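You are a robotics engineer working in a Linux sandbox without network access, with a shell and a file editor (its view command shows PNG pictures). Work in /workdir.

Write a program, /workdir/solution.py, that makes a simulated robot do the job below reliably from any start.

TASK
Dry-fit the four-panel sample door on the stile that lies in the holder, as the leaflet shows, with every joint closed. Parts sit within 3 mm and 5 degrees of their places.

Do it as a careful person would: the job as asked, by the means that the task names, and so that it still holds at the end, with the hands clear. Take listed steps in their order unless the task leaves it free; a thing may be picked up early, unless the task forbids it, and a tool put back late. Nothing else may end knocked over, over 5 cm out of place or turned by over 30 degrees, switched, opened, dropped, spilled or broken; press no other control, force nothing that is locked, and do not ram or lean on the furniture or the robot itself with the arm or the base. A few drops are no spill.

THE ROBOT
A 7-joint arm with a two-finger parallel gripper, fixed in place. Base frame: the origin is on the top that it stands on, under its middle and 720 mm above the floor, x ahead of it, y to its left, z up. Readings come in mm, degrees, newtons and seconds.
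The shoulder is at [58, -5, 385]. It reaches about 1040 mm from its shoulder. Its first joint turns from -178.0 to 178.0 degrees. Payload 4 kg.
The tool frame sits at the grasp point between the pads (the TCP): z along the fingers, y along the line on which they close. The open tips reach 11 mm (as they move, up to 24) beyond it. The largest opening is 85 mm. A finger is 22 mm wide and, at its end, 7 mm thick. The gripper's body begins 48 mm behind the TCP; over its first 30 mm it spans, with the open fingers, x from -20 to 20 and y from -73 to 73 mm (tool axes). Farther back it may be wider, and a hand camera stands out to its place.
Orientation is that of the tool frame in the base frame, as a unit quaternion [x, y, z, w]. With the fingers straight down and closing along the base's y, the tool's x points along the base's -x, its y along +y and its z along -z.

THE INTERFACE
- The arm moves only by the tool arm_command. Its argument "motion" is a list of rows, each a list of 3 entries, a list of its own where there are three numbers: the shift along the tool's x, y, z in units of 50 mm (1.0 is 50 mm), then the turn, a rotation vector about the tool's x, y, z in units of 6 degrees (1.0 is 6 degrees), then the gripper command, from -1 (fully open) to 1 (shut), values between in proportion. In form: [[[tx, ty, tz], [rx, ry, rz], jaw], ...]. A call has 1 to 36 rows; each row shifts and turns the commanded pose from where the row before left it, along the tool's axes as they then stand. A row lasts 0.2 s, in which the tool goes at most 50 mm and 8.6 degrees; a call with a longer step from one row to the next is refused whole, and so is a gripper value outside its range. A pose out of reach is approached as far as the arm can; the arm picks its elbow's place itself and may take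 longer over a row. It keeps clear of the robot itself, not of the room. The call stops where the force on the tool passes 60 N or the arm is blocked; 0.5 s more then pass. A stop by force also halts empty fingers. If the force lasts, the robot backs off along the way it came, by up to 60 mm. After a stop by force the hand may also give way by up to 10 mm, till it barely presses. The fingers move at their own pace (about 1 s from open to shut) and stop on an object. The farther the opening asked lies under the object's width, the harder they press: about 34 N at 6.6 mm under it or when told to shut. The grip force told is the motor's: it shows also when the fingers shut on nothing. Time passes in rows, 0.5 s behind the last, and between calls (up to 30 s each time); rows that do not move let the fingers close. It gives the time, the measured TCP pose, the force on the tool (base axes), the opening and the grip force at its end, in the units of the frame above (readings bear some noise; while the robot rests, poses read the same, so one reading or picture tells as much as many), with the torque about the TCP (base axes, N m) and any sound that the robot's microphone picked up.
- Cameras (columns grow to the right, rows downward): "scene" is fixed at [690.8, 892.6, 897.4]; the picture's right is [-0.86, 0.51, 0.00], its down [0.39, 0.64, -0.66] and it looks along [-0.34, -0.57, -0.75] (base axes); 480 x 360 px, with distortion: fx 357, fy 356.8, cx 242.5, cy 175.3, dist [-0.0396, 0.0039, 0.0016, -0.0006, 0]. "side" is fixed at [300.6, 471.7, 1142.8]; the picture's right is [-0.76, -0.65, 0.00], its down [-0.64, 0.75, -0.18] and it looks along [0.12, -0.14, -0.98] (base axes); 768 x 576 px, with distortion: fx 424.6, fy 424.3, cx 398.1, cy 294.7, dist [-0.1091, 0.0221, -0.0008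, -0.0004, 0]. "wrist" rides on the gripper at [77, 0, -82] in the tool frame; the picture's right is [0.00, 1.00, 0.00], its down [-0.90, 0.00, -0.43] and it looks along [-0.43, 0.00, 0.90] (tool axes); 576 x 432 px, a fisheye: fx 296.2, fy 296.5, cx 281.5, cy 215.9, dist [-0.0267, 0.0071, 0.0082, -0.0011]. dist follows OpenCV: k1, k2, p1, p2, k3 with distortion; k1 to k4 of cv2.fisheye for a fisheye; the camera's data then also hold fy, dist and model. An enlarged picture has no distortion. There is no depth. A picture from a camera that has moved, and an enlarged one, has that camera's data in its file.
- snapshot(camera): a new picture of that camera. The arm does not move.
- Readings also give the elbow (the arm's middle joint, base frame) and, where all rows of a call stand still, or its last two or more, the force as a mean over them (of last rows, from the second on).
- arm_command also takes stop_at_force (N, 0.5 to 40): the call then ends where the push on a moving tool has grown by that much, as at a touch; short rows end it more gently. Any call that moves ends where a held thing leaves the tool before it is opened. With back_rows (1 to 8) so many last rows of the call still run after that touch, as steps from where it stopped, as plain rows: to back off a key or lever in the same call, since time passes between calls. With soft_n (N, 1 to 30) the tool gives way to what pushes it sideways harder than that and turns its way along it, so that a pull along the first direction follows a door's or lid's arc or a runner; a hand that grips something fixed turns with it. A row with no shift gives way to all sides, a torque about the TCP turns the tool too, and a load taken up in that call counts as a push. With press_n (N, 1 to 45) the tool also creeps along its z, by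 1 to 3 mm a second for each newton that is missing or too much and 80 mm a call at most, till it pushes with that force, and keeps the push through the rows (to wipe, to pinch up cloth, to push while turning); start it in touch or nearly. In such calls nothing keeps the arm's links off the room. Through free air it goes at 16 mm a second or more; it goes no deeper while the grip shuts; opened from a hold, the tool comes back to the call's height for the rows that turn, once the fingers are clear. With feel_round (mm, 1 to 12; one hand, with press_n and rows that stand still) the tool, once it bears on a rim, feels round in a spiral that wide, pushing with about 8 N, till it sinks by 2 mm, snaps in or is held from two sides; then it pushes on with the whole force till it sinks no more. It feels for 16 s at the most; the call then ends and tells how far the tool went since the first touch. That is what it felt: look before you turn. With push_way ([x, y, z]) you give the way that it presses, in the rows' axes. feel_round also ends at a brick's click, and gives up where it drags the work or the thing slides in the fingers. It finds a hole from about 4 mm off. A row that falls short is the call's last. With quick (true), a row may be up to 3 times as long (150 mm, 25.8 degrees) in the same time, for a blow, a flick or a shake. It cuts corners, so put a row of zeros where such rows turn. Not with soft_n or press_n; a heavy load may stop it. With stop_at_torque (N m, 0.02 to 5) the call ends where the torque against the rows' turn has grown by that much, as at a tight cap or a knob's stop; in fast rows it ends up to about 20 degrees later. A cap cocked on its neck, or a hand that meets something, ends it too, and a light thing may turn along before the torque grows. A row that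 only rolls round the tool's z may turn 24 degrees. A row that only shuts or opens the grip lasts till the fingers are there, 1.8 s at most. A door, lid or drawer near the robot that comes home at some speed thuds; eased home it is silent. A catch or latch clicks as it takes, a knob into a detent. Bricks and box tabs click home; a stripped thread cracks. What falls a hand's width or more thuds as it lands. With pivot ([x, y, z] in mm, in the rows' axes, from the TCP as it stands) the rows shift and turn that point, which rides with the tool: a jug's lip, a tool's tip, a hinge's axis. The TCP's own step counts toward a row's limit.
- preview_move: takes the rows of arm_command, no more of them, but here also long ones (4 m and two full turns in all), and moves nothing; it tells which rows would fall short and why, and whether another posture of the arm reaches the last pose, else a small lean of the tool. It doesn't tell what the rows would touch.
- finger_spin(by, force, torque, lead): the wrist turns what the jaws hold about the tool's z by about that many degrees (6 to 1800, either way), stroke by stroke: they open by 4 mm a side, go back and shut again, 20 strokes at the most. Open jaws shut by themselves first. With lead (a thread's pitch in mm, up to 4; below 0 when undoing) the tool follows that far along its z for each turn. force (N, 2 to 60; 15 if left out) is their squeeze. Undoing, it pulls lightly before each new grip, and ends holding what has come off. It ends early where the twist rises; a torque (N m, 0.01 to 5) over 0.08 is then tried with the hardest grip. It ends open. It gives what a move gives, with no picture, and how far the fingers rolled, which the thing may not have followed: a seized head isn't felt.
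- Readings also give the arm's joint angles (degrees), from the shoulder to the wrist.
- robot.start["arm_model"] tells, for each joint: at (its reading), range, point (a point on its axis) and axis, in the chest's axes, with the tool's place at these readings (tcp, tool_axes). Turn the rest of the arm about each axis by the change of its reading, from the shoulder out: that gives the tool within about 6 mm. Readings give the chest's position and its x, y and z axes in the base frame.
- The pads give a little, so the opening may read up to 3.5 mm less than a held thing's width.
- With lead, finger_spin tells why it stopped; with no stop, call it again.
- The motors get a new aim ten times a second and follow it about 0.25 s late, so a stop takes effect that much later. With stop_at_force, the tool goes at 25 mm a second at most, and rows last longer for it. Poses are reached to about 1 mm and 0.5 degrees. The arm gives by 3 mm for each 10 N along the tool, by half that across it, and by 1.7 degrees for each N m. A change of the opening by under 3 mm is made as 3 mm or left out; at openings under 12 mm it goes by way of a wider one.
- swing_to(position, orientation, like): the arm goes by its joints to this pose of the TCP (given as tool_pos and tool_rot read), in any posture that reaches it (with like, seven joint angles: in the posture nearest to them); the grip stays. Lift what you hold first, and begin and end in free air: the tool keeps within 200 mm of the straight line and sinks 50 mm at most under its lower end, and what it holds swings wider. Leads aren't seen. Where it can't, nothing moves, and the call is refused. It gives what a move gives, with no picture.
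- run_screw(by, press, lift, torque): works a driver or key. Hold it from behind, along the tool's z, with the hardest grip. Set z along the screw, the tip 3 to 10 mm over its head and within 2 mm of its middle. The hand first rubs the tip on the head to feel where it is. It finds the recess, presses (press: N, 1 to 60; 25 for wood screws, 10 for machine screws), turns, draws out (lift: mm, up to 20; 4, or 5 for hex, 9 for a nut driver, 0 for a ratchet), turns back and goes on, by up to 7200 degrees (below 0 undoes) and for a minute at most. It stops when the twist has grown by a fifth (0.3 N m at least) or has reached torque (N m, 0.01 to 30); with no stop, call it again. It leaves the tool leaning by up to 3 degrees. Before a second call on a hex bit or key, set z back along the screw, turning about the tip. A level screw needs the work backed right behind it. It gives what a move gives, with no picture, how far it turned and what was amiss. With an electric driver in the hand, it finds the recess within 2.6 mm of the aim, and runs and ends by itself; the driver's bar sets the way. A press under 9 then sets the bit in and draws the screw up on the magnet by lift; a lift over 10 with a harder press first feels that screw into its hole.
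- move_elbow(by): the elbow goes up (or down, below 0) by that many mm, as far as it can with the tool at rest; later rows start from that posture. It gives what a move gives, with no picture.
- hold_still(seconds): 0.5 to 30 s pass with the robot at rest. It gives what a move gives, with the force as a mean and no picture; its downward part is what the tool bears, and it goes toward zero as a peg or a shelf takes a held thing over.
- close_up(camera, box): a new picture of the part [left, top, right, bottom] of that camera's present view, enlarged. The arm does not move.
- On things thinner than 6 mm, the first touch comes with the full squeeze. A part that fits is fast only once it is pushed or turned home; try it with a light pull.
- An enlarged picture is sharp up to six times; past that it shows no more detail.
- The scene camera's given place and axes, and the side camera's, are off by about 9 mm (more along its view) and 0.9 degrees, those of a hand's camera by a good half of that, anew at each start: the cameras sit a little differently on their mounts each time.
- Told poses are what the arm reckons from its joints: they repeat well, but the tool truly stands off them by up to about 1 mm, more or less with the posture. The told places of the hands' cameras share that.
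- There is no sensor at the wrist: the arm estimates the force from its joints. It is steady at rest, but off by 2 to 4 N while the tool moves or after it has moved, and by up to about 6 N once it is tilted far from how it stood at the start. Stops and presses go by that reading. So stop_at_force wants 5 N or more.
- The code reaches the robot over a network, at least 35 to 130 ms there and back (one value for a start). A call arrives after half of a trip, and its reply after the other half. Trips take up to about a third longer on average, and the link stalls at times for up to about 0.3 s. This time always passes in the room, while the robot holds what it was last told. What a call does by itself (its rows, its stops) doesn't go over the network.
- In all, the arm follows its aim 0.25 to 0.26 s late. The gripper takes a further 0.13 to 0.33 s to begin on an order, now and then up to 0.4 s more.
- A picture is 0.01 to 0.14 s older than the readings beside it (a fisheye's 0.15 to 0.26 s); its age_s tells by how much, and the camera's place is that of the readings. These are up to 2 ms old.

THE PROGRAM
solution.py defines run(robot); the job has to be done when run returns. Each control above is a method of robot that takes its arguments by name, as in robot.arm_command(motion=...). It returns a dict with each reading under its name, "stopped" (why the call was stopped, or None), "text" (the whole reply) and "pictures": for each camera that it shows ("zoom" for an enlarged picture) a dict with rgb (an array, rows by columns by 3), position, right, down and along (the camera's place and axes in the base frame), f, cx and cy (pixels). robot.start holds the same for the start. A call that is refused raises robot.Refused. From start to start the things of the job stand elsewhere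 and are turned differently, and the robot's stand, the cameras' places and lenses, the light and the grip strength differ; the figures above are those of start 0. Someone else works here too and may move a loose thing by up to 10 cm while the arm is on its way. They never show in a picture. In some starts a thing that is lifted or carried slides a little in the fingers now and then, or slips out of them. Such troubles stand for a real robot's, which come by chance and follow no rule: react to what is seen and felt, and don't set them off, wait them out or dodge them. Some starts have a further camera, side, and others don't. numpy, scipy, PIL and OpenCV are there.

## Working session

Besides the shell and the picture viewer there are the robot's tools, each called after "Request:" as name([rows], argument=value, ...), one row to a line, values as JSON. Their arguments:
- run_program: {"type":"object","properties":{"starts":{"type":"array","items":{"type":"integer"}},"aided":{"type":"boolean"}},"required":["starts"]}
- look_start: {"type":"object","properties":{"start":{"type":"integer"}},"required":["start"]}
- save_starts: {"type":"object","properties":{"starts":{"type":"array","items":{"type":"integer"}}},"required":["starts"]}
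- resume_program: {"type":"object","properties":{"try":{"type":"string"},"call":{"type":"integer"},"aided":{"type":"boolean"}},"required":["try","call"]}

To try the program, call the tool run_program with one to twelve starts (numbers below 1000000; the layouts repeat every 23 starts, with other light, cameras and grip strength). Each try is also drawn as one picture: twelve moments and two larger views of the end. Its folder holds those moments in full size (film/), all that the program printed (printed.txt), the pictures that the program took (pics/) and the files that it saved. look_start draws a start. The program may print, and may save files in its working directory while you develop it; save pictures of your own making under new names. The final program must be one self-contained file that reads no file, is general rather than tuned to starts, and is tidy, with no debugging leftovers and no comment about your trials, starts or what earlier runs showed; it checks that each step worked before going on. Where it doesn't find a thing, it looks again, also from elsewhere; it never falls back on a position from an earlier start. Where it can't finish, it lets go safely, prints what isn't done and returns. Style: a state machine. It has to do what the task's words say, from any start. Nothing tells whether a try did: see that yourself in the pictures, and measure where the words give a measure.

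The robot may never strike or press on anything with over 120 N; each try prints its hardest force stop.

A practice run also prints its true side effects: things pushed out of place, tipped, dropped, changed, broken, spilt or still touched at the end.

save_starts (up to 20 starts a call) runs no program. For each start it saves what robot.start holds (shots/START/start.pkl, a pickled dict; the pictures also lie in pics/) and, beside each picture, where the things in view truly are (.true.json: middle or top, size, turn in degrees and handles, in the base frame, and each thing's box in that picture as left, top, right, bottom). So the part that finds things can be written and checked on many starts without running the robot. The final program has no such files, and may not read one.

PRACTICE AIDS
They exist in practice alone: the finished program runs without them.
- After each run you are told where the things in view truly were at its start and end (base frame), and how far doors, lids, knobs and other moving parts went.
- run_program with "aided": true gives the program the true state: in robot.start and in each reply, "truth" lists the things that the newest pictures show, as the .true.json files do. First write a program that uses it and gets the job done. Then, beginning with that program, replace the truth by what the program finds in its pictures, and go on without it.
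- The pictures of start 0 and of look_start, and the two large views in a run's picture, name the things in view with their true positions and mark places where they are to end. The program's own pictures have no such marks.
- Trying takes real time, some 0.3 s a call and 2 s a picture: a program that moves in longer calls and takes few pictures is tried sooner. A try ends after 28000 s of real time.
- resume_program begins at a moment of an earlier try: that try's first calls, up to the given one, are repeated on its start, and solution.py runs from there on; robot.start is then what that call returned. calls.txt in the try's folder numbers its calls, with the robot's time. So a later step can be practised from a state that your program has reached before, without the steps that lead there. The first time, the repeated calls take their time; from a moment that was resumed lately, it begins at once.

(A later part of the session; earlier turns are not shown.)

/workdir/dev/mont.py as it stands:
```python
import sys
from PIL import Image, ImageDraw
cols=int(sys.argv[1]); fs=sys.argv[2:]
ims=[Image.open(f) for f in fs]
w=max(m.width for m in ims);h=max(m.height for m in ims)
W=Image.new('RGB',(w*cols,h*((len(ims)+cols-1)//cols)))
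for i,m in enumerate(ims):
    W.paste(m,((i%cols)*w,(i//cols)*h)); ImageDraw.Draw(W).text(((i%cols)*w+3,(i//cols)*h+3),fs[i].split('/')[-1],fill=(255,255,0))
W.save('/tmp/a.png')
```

View /tmp/b.png

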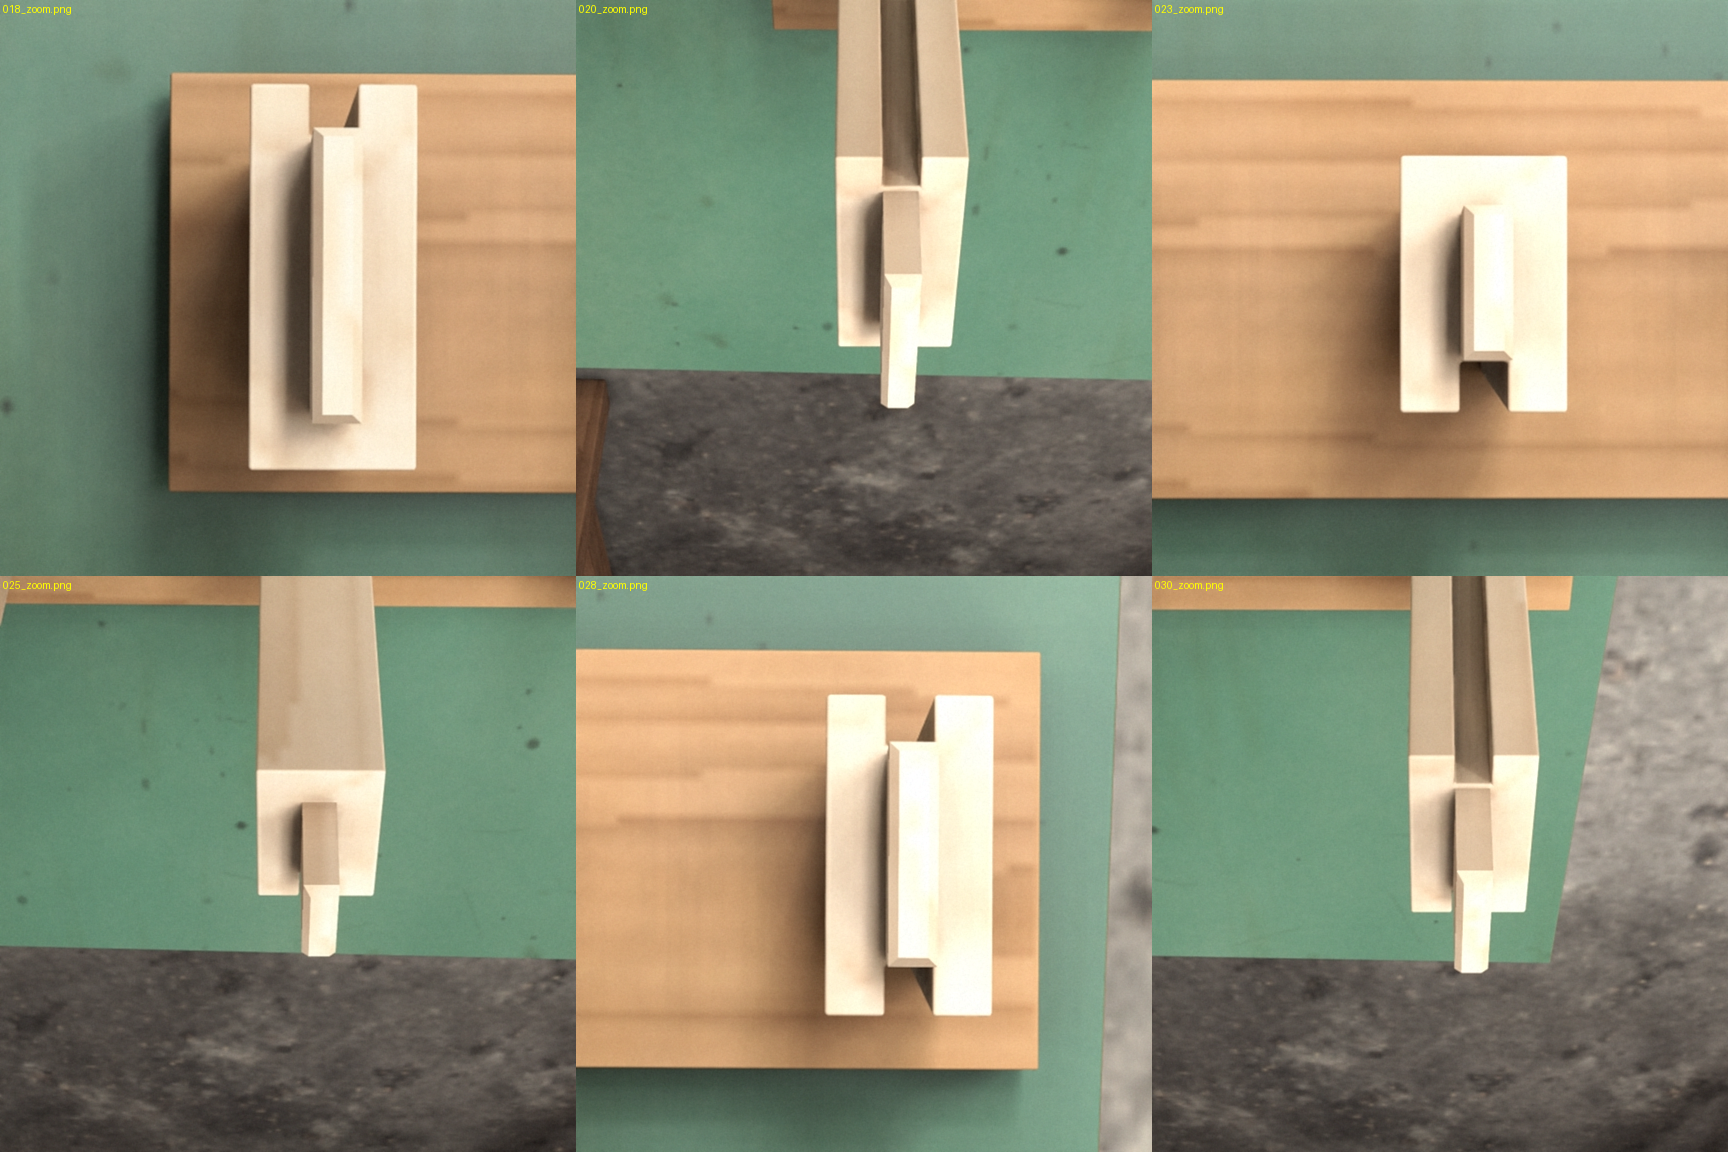

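View /tmp/a.png

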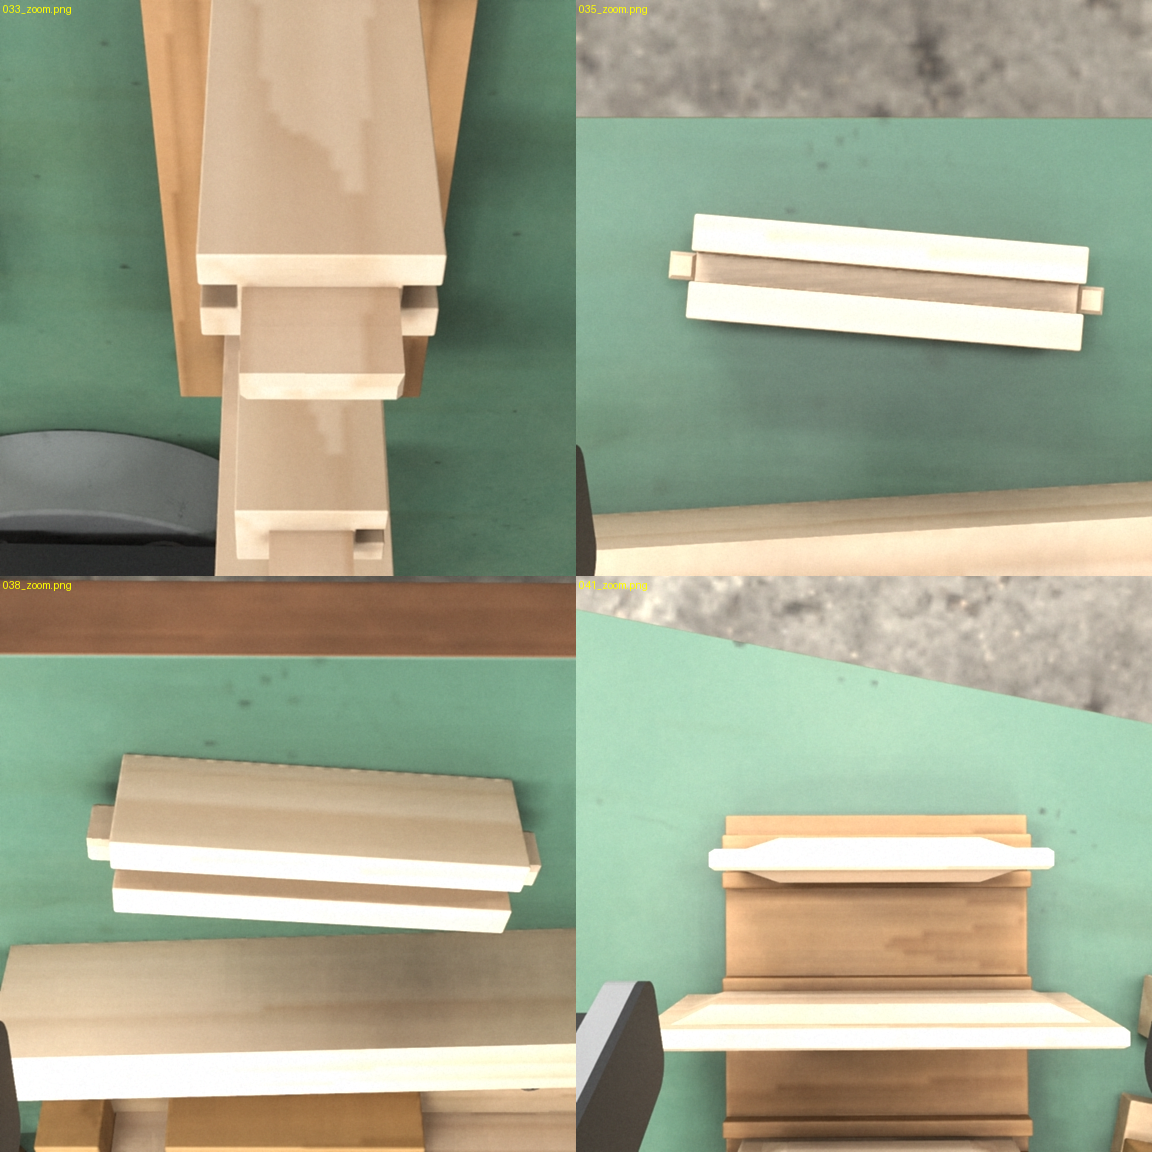

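```bash
cd /workdir; cat > solution.py <<'EOF'
import numpy as np, time, os
from scipy.spatial.transform import Rotation as Rot
def down(yaw):
    c,s=np.cos(np.radians(yaw)),np.sin(np.radians(yaw))
    x=np.array([c,s,0]);z=np.array([0,0,-1.]);y=np.cross(z,x)
    return np.column_stack([x,y,z])
def go(robot,p,R):
    try: r=robot.swing_to(position=list(map(float,p)),orientation=list(map(float,Rot.from_matrix(R).as_quat())))
    except robot.Refused as e:
        print('REFUSED',e); return None
    print(r['tool_pos'],r['joint angles'],r['stopped'])
    return r
def cmd(robot,rows,**k):
    t=time.time(); r=robot.arm_command(motion=rows,**k)
    print(round(time.time()-t,2),r['t'],r['tool_pos'],r['tool_rot'],r['joint angles'],r['wrist_force'],r['gripper_width'],r['grasp_force'],list(r['pictures']),r['stopped'])
    return r
def proj(c,p):
    d=np.array(p)-c['position']; return c['cx']+c['f']*d@c['right']/(d@c['along']),c['cy']+c['f']*d@c['down']/(d@c['along'])
def run(robot):
    print(os.getcwd(), os.listdir('.'), os.cpu_count())
    sc=robot.start['pictures']['scene']
    go(robot,[480,560,380],down(-30)@Rot.from_euler('x',0,degrees=True).as_matrix())
    # tool y pointing at the scene camera
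    P=np.array([400,450,330.]); v=sc['position']-P; v/=np.linalg.norm(v)
    x=np.cross(v,[0,0,-1.]); x/=np.linalg.norm(x); R=np.column_stack([x,v,np.cross(x,v)])
    r=go(robot,P,R); print(r['text'])
    u,w=proj(sc,P-R[:,2]*70+R[:,0]*20)
    t=time.time(); r=robot.close_up(camera='scene',box=[u-90,w-68,u+90,w+68]); print(time.time()-t)
    r=cmd(robot,[[[0,0,0],[0,0,0],1]]); print(r['text'])
    robot.close_up(camera='scene',box=[u-90,w-68,u+90,w+68])
    R2=R@Rot.from_euler('z',-90,degrees=True).as_matrix()
    go(robot,P,R2)
    robot.close_up(camera='scene',box=[u-90,w-68,u+90,w+68])
    cmd(robot,[[[0,0,0],[0,0,0],0.4]])
    robot.close_up(camera='scene',box=[u-90,w-68,u+90,w+68])
    go(robot,[265,270,260],down(90))
    for i in range(3): cmd(robot,[[[0,0,0],[0,0,0],0.4]])
    for i in range(4): cmd(robot,[[[0.2/50,0,0],[0,0,0],0.4]])
    for i in range(4): cmd(robot,[[[0,0.3/50,0],[0,0,0],0.4]])
    for i in range(3): cmd(robot,[[[0,0,0],[0,0,0.1/6],0.4]])
    cmd(robot,[[[0,0,0.4],[0,0,0],0.4]]*3)
    cmd(robot,[[[0,0,0],[0,0,0],0.4]]*3)
    cmd(robot,[[[0,0,-0.4],[0,0,0],0.4]]*3)
    cmd(robot,[[[0,0,0],[0,0,0],0.4]]*3)
    cmd(robot,[[[0.6,0,0],[0,0,0],0.4]]*3+[[[0,0,0],[0,0,0],0.4]]*3)
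    cmd(robot,[[[-0.6,0,0],[0,0,0],0.4]]*3+[[[0,0,0],[0,0,0],0.4]]*3)
    print(robot.preview_move(motion=[[[0,0,0],[0,0,30],0.4]])['text'])
EOF
```

```text
(no output)
```

Request:
run_program(starts=[0])

```text
start 0: the program ran to its end; ended at 36 s after 31 calls; force stops 0; side effects: none; picture: runs/006_start0/film.png
truly, at the start (base frame, mm): door stile middle [368.0, 292.0, 20.0], turned 93.0 degrees; wide door rail middle [223.0, -103.0, 104.0], turned 92.0 degrees; lock rail middle [423.0, -96.0, 104.0], turned 92.0 degrees; narrow door rail middle [323.0, -99.0, 104.0], turned 92.0 degrees; short raised panel middle [395.0, 632.0, 47.0], turned 101.0 degrees; short raised panel middle [277.0, 609.0, 47.0], turned 101.0 degrees; short muntin middle [433.0, 411.0, 15.0], turned 85.0 degrees; long raised panel middle [336.0, 621.0, 47.0], turned 101.0 degrees; long raised panel middle [218.0, 597.0, 47.0], turned 101.0 degrees; long muntin middle [428.0, 190.0, 15.0], turned 95.0 degrees; door stile middle [265.0, 270.0, 32.0], turned 90.0 degrees; rail block middle [323.0, -99.0, 17.0], turned 92.0 degrees
truly, at the end (base frame, mm): door stile middle [368.0, 292.0, 20.0], turned 93.0 degrees; wide door rail middle [223.0, -103.0, 104.0], turned 92.0 degrees; lock rail middle [423.0, -96.0, 104.0], turned 92.0 degrees; narrow door rail middle [323.0, -99.0, 104.0], turned 92.0 degrees; short raised panel middle [395.0, 632.0, 47.0], turned 101.0 degrees; short raised panel middle [277.0, 609.0, 47.0], turned 101.0 degrees; short muntin middle [433.0, 411.0, 15.0], turned 85.0 degrees; long raised panel middle [336.0, 621.0, 47.0], turned 101.0 degrees; long raised panel middle [218.0, 597.0, 47.0], turned 101.0 degrees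; long muntin middle [428.0, 190.0, 15.0], turned 95.0 degrees; door stile middle [265.0, 270.0, 32.0], turned 90.0 degrees; leaflet middle [45.0, 552.0, 133.0], turned 97.0 degrees; panel stand middle [306.0, 615.0, 10.0], turned 101.0 degrees; rail block middle [323.0, -99.0, 17.0], turned 92.0 degrees
.5, 45.7, 41.3] [0.3, 0.7, -0.8] 26.0 0.1 [] None
0.24 19.0 [265.2, 269.9, 260.0] [0.707, 0.707, 0.0, 0.0] [60.4, 15.7, 9.6, 118.9, -3.5, 45.7, 41.3] [0.4, 0.7, -0.8] 26.0 0.0 [] None
0.24 19.8 [265.2, 269.9, 260.0] [0.707, 0.707, 0.0, 0.0] [60.4, 15.7, 9.6, 118.9, -3.5, 45.7, 41.3] [0.3, 0.8, -0.8] 26.0 0.1 [] None
0.23 20.5 [265.2, 269.9, 260.0] [0.707, 0.707, 0.0, 0.0] [60.4, 15.7, 9.6, 118.9, -3.5, 45.7, 41.3] [0.3, 0.7, -0.8] 26.0 0.0 [] None
0.24 21.3 [265.2, 269.9, 260.0] [0.707, 0.707, 0.0, 0.0] [60.4, 15.7, 9.6, 118.9, -3.5, 45.7, 41.3] [0.3, 0.7, -0.8] 26.0 0.0 [] None
0.23 22.0 [264.6, 271.3, 260.0] [0.707, 0.707, -0.001, 0.001] [60.6, 15.8, 9.6, 118.7, -3.5, 45.7, 41.1] [0.3, 0.4, -1.7] 26.0 0.1 [] None
0.48 22.8 [265.6, 270.6, 260.1] [0.707, 0.707, 0.0, 0.0] [60.4, 15.8, 9.6, 118.7, -3.6, 45.7, 41.4] [0.0, 0.7, -1.4] 26.0 0.0 [] None
0.25 23.6 [265.6, 270.6, 260.1] [0.707, 0.707, 0.0, 0.0] [60.4, 15.8, 9.6, 118.7, -3.5, 45.7, 41.3] [-0.1, 0.7, -1.4] 26.0 0.1 [] None
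0.21 24.3 [265.6, 270.6, 260.1] [0.707, 0.707, 0.0, 0.0] [60.4, 15.8, 9.6, 118.7, -3.5, 45.7, 41.3] [-0.1, 0.6, -1.4] 26.0 0.0 [] None
0.2 25.1 [265.6, 270.6, 260.1] [0.707, 0.707, 0.0, 0.0] [60.4, 15.8, 9.6, 118.7, -3.5, 45.7, 41.3] [0.0, 0.6, -1.4] 26.0 0.0 [] None
0.2 25.8 [265.6, 270.6, 260.1] [0.707, 0.707, 0.0, 0.0] [60.4, 15.8, 9.6, 118.7, -3.5, 45.7, 41.3] [-0.1, 0.7, -1.4] 26.0 0.0 [] None
0.22 26.6 [265.6, 270.6, 260.1] [0.707, 0.707, 0.0, 0.0] [60.4, 15.8, 9.6, 118.7, -3.5, 45.7, 41.3] [0.0, 0.6, -1.4] 26.0 0.0 [] None
0.23 27.3 [265.6, 270.6, 260.1] [0.707, 0.707, 0.0, 0.0] [60.4, 15.8, 9.6, 118.7, -3.5, 45.7, 41.3] [-0.1, 0.6, -1.4] 26.0 0.1 [] None
0.44 28.5 [265.8, 270.8, 200.5] [0.71, 0.704, 0.0, 0.001] [58.7, 23.2, 7.9, 123.3, -5.5, 33.8, 42.6] [1.5, 0.0, 0.5] 26.0 0.1 [] None
0.23 29.6 [265.7, 270.8, 200.1] [0.71, 0.704, 0.0, 0.001] [58.7, 23.2, 7.9, 123.4, -5.5, 33.6, 42.7] [1.5, 0.4, 0.2] 26.0 0.1 [] None
0.27 30.8 [266.0, 271.1, 260.6] [0.709, 0.705, 0.002, 0.001] [59.4, 15.7, 8.4, 118.7, -3.1, 45.6, 40.4] [0.6, 0.0, -1.6] 26.0 0.1 [] None
0.28 31.9 [266.1, 271.1, 259.8] [0.71, 0.704, 0.0, 0.001] [59.4, 15.8, 8.4, 118.7, -3.1, 45.6, 40.4] [0.3, 0.0, -1.6] 26.0 0.0 [] None
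0.46 33.7 [266.2, 361.0, 259.8] [0.71, 0.704, 0.0, 0.001] [64.6, 24.1, 6.2, 105.3, -3.1, 50.7, 32.5] [-0.5, -0.7, -0.3] 26.0 0.0 [] None
0.56 35.5 [266.2, 270.5, 260.2] [0.71, 0.704, 0.0, 0.001] [57.7, 15.8, 6.3, 118.7, -2.3, 45.6, 39.5] [0.3, 1.5, -0.1] 26.0 0.0 [] None
every row is in reach
```

```bash
cd /workdir; cat runs/006_start0/printed.txt | cut -c1-220 | head -60; ls runs/006_start0/pics/*zoom.png;  python3 dev/mont.py 2 $(ls runs/006_start0/pics/*zoom.png)
```

```text
/workdir/runs/006_start0 ['.link', 'solution.py', 'printed.txt', 'pics'] 2
REFUSED it found no way there; nothing moved
[400.2, 450.1, 330.6] [43.1, 19.4, -8.8, 120.9, 15.9, -7.2, 80.2] None
t: 4.8
tool_pos: [400.2, 450.1, 330.6]
tool_rot: [0.261, 0.879, 0.383, 0.115]
wrist_force: [0.6, -0.4, 0.4]
torque: [0.04, 0.14, 0.12]
gripper_width: 85.3
grasp_force: 0.0
joint angles: [43.1, 19.4, -8.8, 120.9, 15.9, -7.2, 80.2]
elbow: [165.1, 90.8, 782.1]
chest position: [-0.0, 0.1, 384.9]
chest axes: [[1.0, 0.0, 0.0], [0.0, 1.0, 0.0], [0.0, 0.0, 1.0]]
0.46767258644104004
0.45 7.0 [400.3, 450.0, 330.2] [0.261, 0.879, 0.383, 0.114] [43.0, 19.5, -8.9, 120.9, 15.9, -7.2, 80.2] [0.5, -0.5, 0.4] 0.0 25.7 [] None
t: 7.0
tool_pos: [400.3, 450.0, 330.2]
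tool_rot: [0.261, 0.879, 0.383, 0.114]
wrist_force: [0.5, -0.5, 0.4]
mean force: [0.54, -0.46, 0.44]
torque: [0.09, 0.11, 0.1]
gripper_width: 0.0
grasp_force: 25.7
joint angles: [43.0, 19.5, -8.9, 120.9, 15.9, -7.2, 80.2]
elbow: [166.2, 91.1, 782.0]
joints allow a turn about the tool's z of: [360.0, -160.0]
chest position: [-0.0, 0.1, 384.9]
chest axes: [[1.0, 0.0, 0.0], [0.0, 1.0, 0.0], [0.0, 0.0, 1.0]]
[400.0, 450.3, 329.6] [63.1, 19.2, 16.2, 121.7, 53.8, -12.6, 128.9] None
0.28 11.6 [400.0, 450.3, 329.6] [-0.433, 0.808, 0.191, 0.351] [63.1, 19.2, 16.2, 121.7, 53.8, -12.6, 128.9] [1.1, -1.6, -0.6] 26.0 0.1 [] None
[265.0, 270.0, 259.9] [60.4, 15.7, 9.6, 118.9, -3.5, 45.7, 41.3] None
0.37 17.5 [265.2, 269.9, 260.0] [0.707, 0.707, 0.0, 0.0] [60.4, 15.7, 9.6, 118.9, -3.5, 45.7, 41.3] [0.3, 0.7, -0.9] 26.0 0.0 [] None
0.23 18.2 [265.2, 269.9, 260.0] [0.707, 0.707, 0.0, 0.0] [60.4, 15.7, 9.6, 118.9, -3.5, 45.7, 41.3] [0.3, 0.7, -0.8] 26.0 0.1 [] None
0.24 19.0 [265.2, 269.9, 260.0] [0.707, 0.707, 0.0, 0.0] [60.4, 15.7, 9.6, 118.9, -3.5, 45.7, 41.3] [0.4, 0.7, -0.8] 26.0 0.0 [] None
0.24 19.8 [265.2, 269.9, 260.0] [0.707, 0.707, 0.0, 0.0] [60.4, 15.7, 9.6, 118.9, -3.5, 45.7, 41.3] [0.3, 0.8, -0.8] 26.0 0.1 [] None
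0.23 20.5 [265.2, 269.9, 260.0] [0.707, 0.707, 0.0, 0.0] [60.4, 15.7, 9.6, 118.9, -3.5, 45.7, 41.3] [0.3, 0.7, -0.8] 26.0 0.0 [] None
0.24 21.3 [265.2, 269.9, 260.0] [0.707, 0.707, 0.0, 0.0] [60.4, 15.7, 9.6, 118.9, -3.5, 45.7, 41.3] [0.3, 0.7, -0.8] 26.0 0.0 [] None
0.23 22.0 [264.6, 271.3, 260.0] [0.707, 0.707, -0.001, 0.001] [60.6, 15.8, 9.6, 118.7, -3.5, 45.7, 41.1] [0.3, 0.4, -1.7] 26.0 0.1 [] None
0.48 22.8 [265.6, 270.6, 260.1] [0.707, 0.707, 0.0, 0.0] [60.4, 15.8, 9.6, 118.7, -3.6, 45.7, 41.4] [0.0, 0.7, -1.4] 26.0 0.0 [] None
0.25 23.6 [265.6, 270.6, 260.1] [0.707, 0.707, 0.0, 0.0] [60.4, 15.8, 9.6, 118.7, -3.5, 45.7, 41.3] [-0.1, 0.7, -1.4] 26.0 0.1 [] None
0.21 24.3 [265.6, 270.6, 260.1] [0.707, 0.707, 0.0, 0.0] [60.4, 15.8, 9.6, 118.7, -3.5, 45.7, 41.3] [-0.1, 0.6, -1.4] 26.0 0.0 [] None
0.2 25.1 [265.6, 270.6, 260.1] [0.707, 0.707, 0.0, 0.0] [60.4, 15.8, 9.6, 118.7, -3.5, 45.7, 41.3] [0.0, 0.6, -1.4] 26.0 0.0 [] None
0.2 25.8 [265.6, 270.6, 260.1] [0.707, 0.707, 0.0, 0.0] [60.4, 15.8, 9.6, 118.7, -3.5, 45.7, 41.3] [-0.1, 0.7, -1.4] 26.0 0.0 [] None
0.22 26.6 [265.6, 270.6, 260.1] [0.707, 0.707, 0.0, 0.0] [60.4, 15.8, 9.6, 118.7, -3.5, 45.7, 41.3] [0.0, 0.6, -1.4] 26.0 0.0 [] None
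0.23 27.3 [265.6, 270.6, 260.1] [0.707, 0.707, 0.0, 0.0] [60.4, 15.8, 9.6, 118.7, -3.5, 45.7, 41.3] [-0.1, 0.6, -1.4] 26.0 0.1 [] None
0.44 28.5 [265.8, 270.8, 200.5] [0.71, 0.704, 0.0, 0.001] [58.7, 23.2, 7.9, 123.3, -5.5, 33.8, 42.6] [1.5, 0.0, 0.5] 26.0 0.1 [] None
0.23 29.6 [265.7, 270.8, 200.1] [0.71, 0.704, 0.0, 0.001] [58.7, 23.2, 7.9, 123.4, -5.5, 33.6, 42.7] [1.5, 0.4, 0.2] 26.0 0.1 [] None
0.27 30.8 [266.0, 271.1, 260.6] [0.709, 0.705, 0.002, 0.001] [59.4, 15.7, 8.4, 118.7, -3.1, 45.6, 40.4] [0.6, 0.0, -1.6] 26.0 0.1 [] None
0.28 31.9 [266.1, 271.1, 259.8] [0.71, 0.704, 0.0, 0.001] [59.4, 15.8, 8.4, 118.7, -3.1, 45.6, 40.4] [0.3, 0.0, -1.6] 26.0 0.0 [] None
0.46 33.7 [266.2, 361.0, 259.8] [0.71, 0.704, 0.0, 0.001] [64.6, 24.1, 6.2, 105.3, -3.1, 50.7, 32.5] [-0.5, -0.7, -0.3] 26.0 0.0 [] None
0.56 35.5 [266.2, 270.5, 260.2] [0.71, 0.704, 0.0, 0.001] [57.7, 15.8, 6.3, 118.7, -2.3, 45.6, 39.5] [0.3, 1.5, -0.1] 26.0 0.0 [] None
every row is in reach
runs/006_start0/pics/003_zoom.png
runs/006_start0/pics/006_zoom.png
runs/006_start0/pics/008_zoom.png
runs/006_start0/pics/010_zoom.png
```

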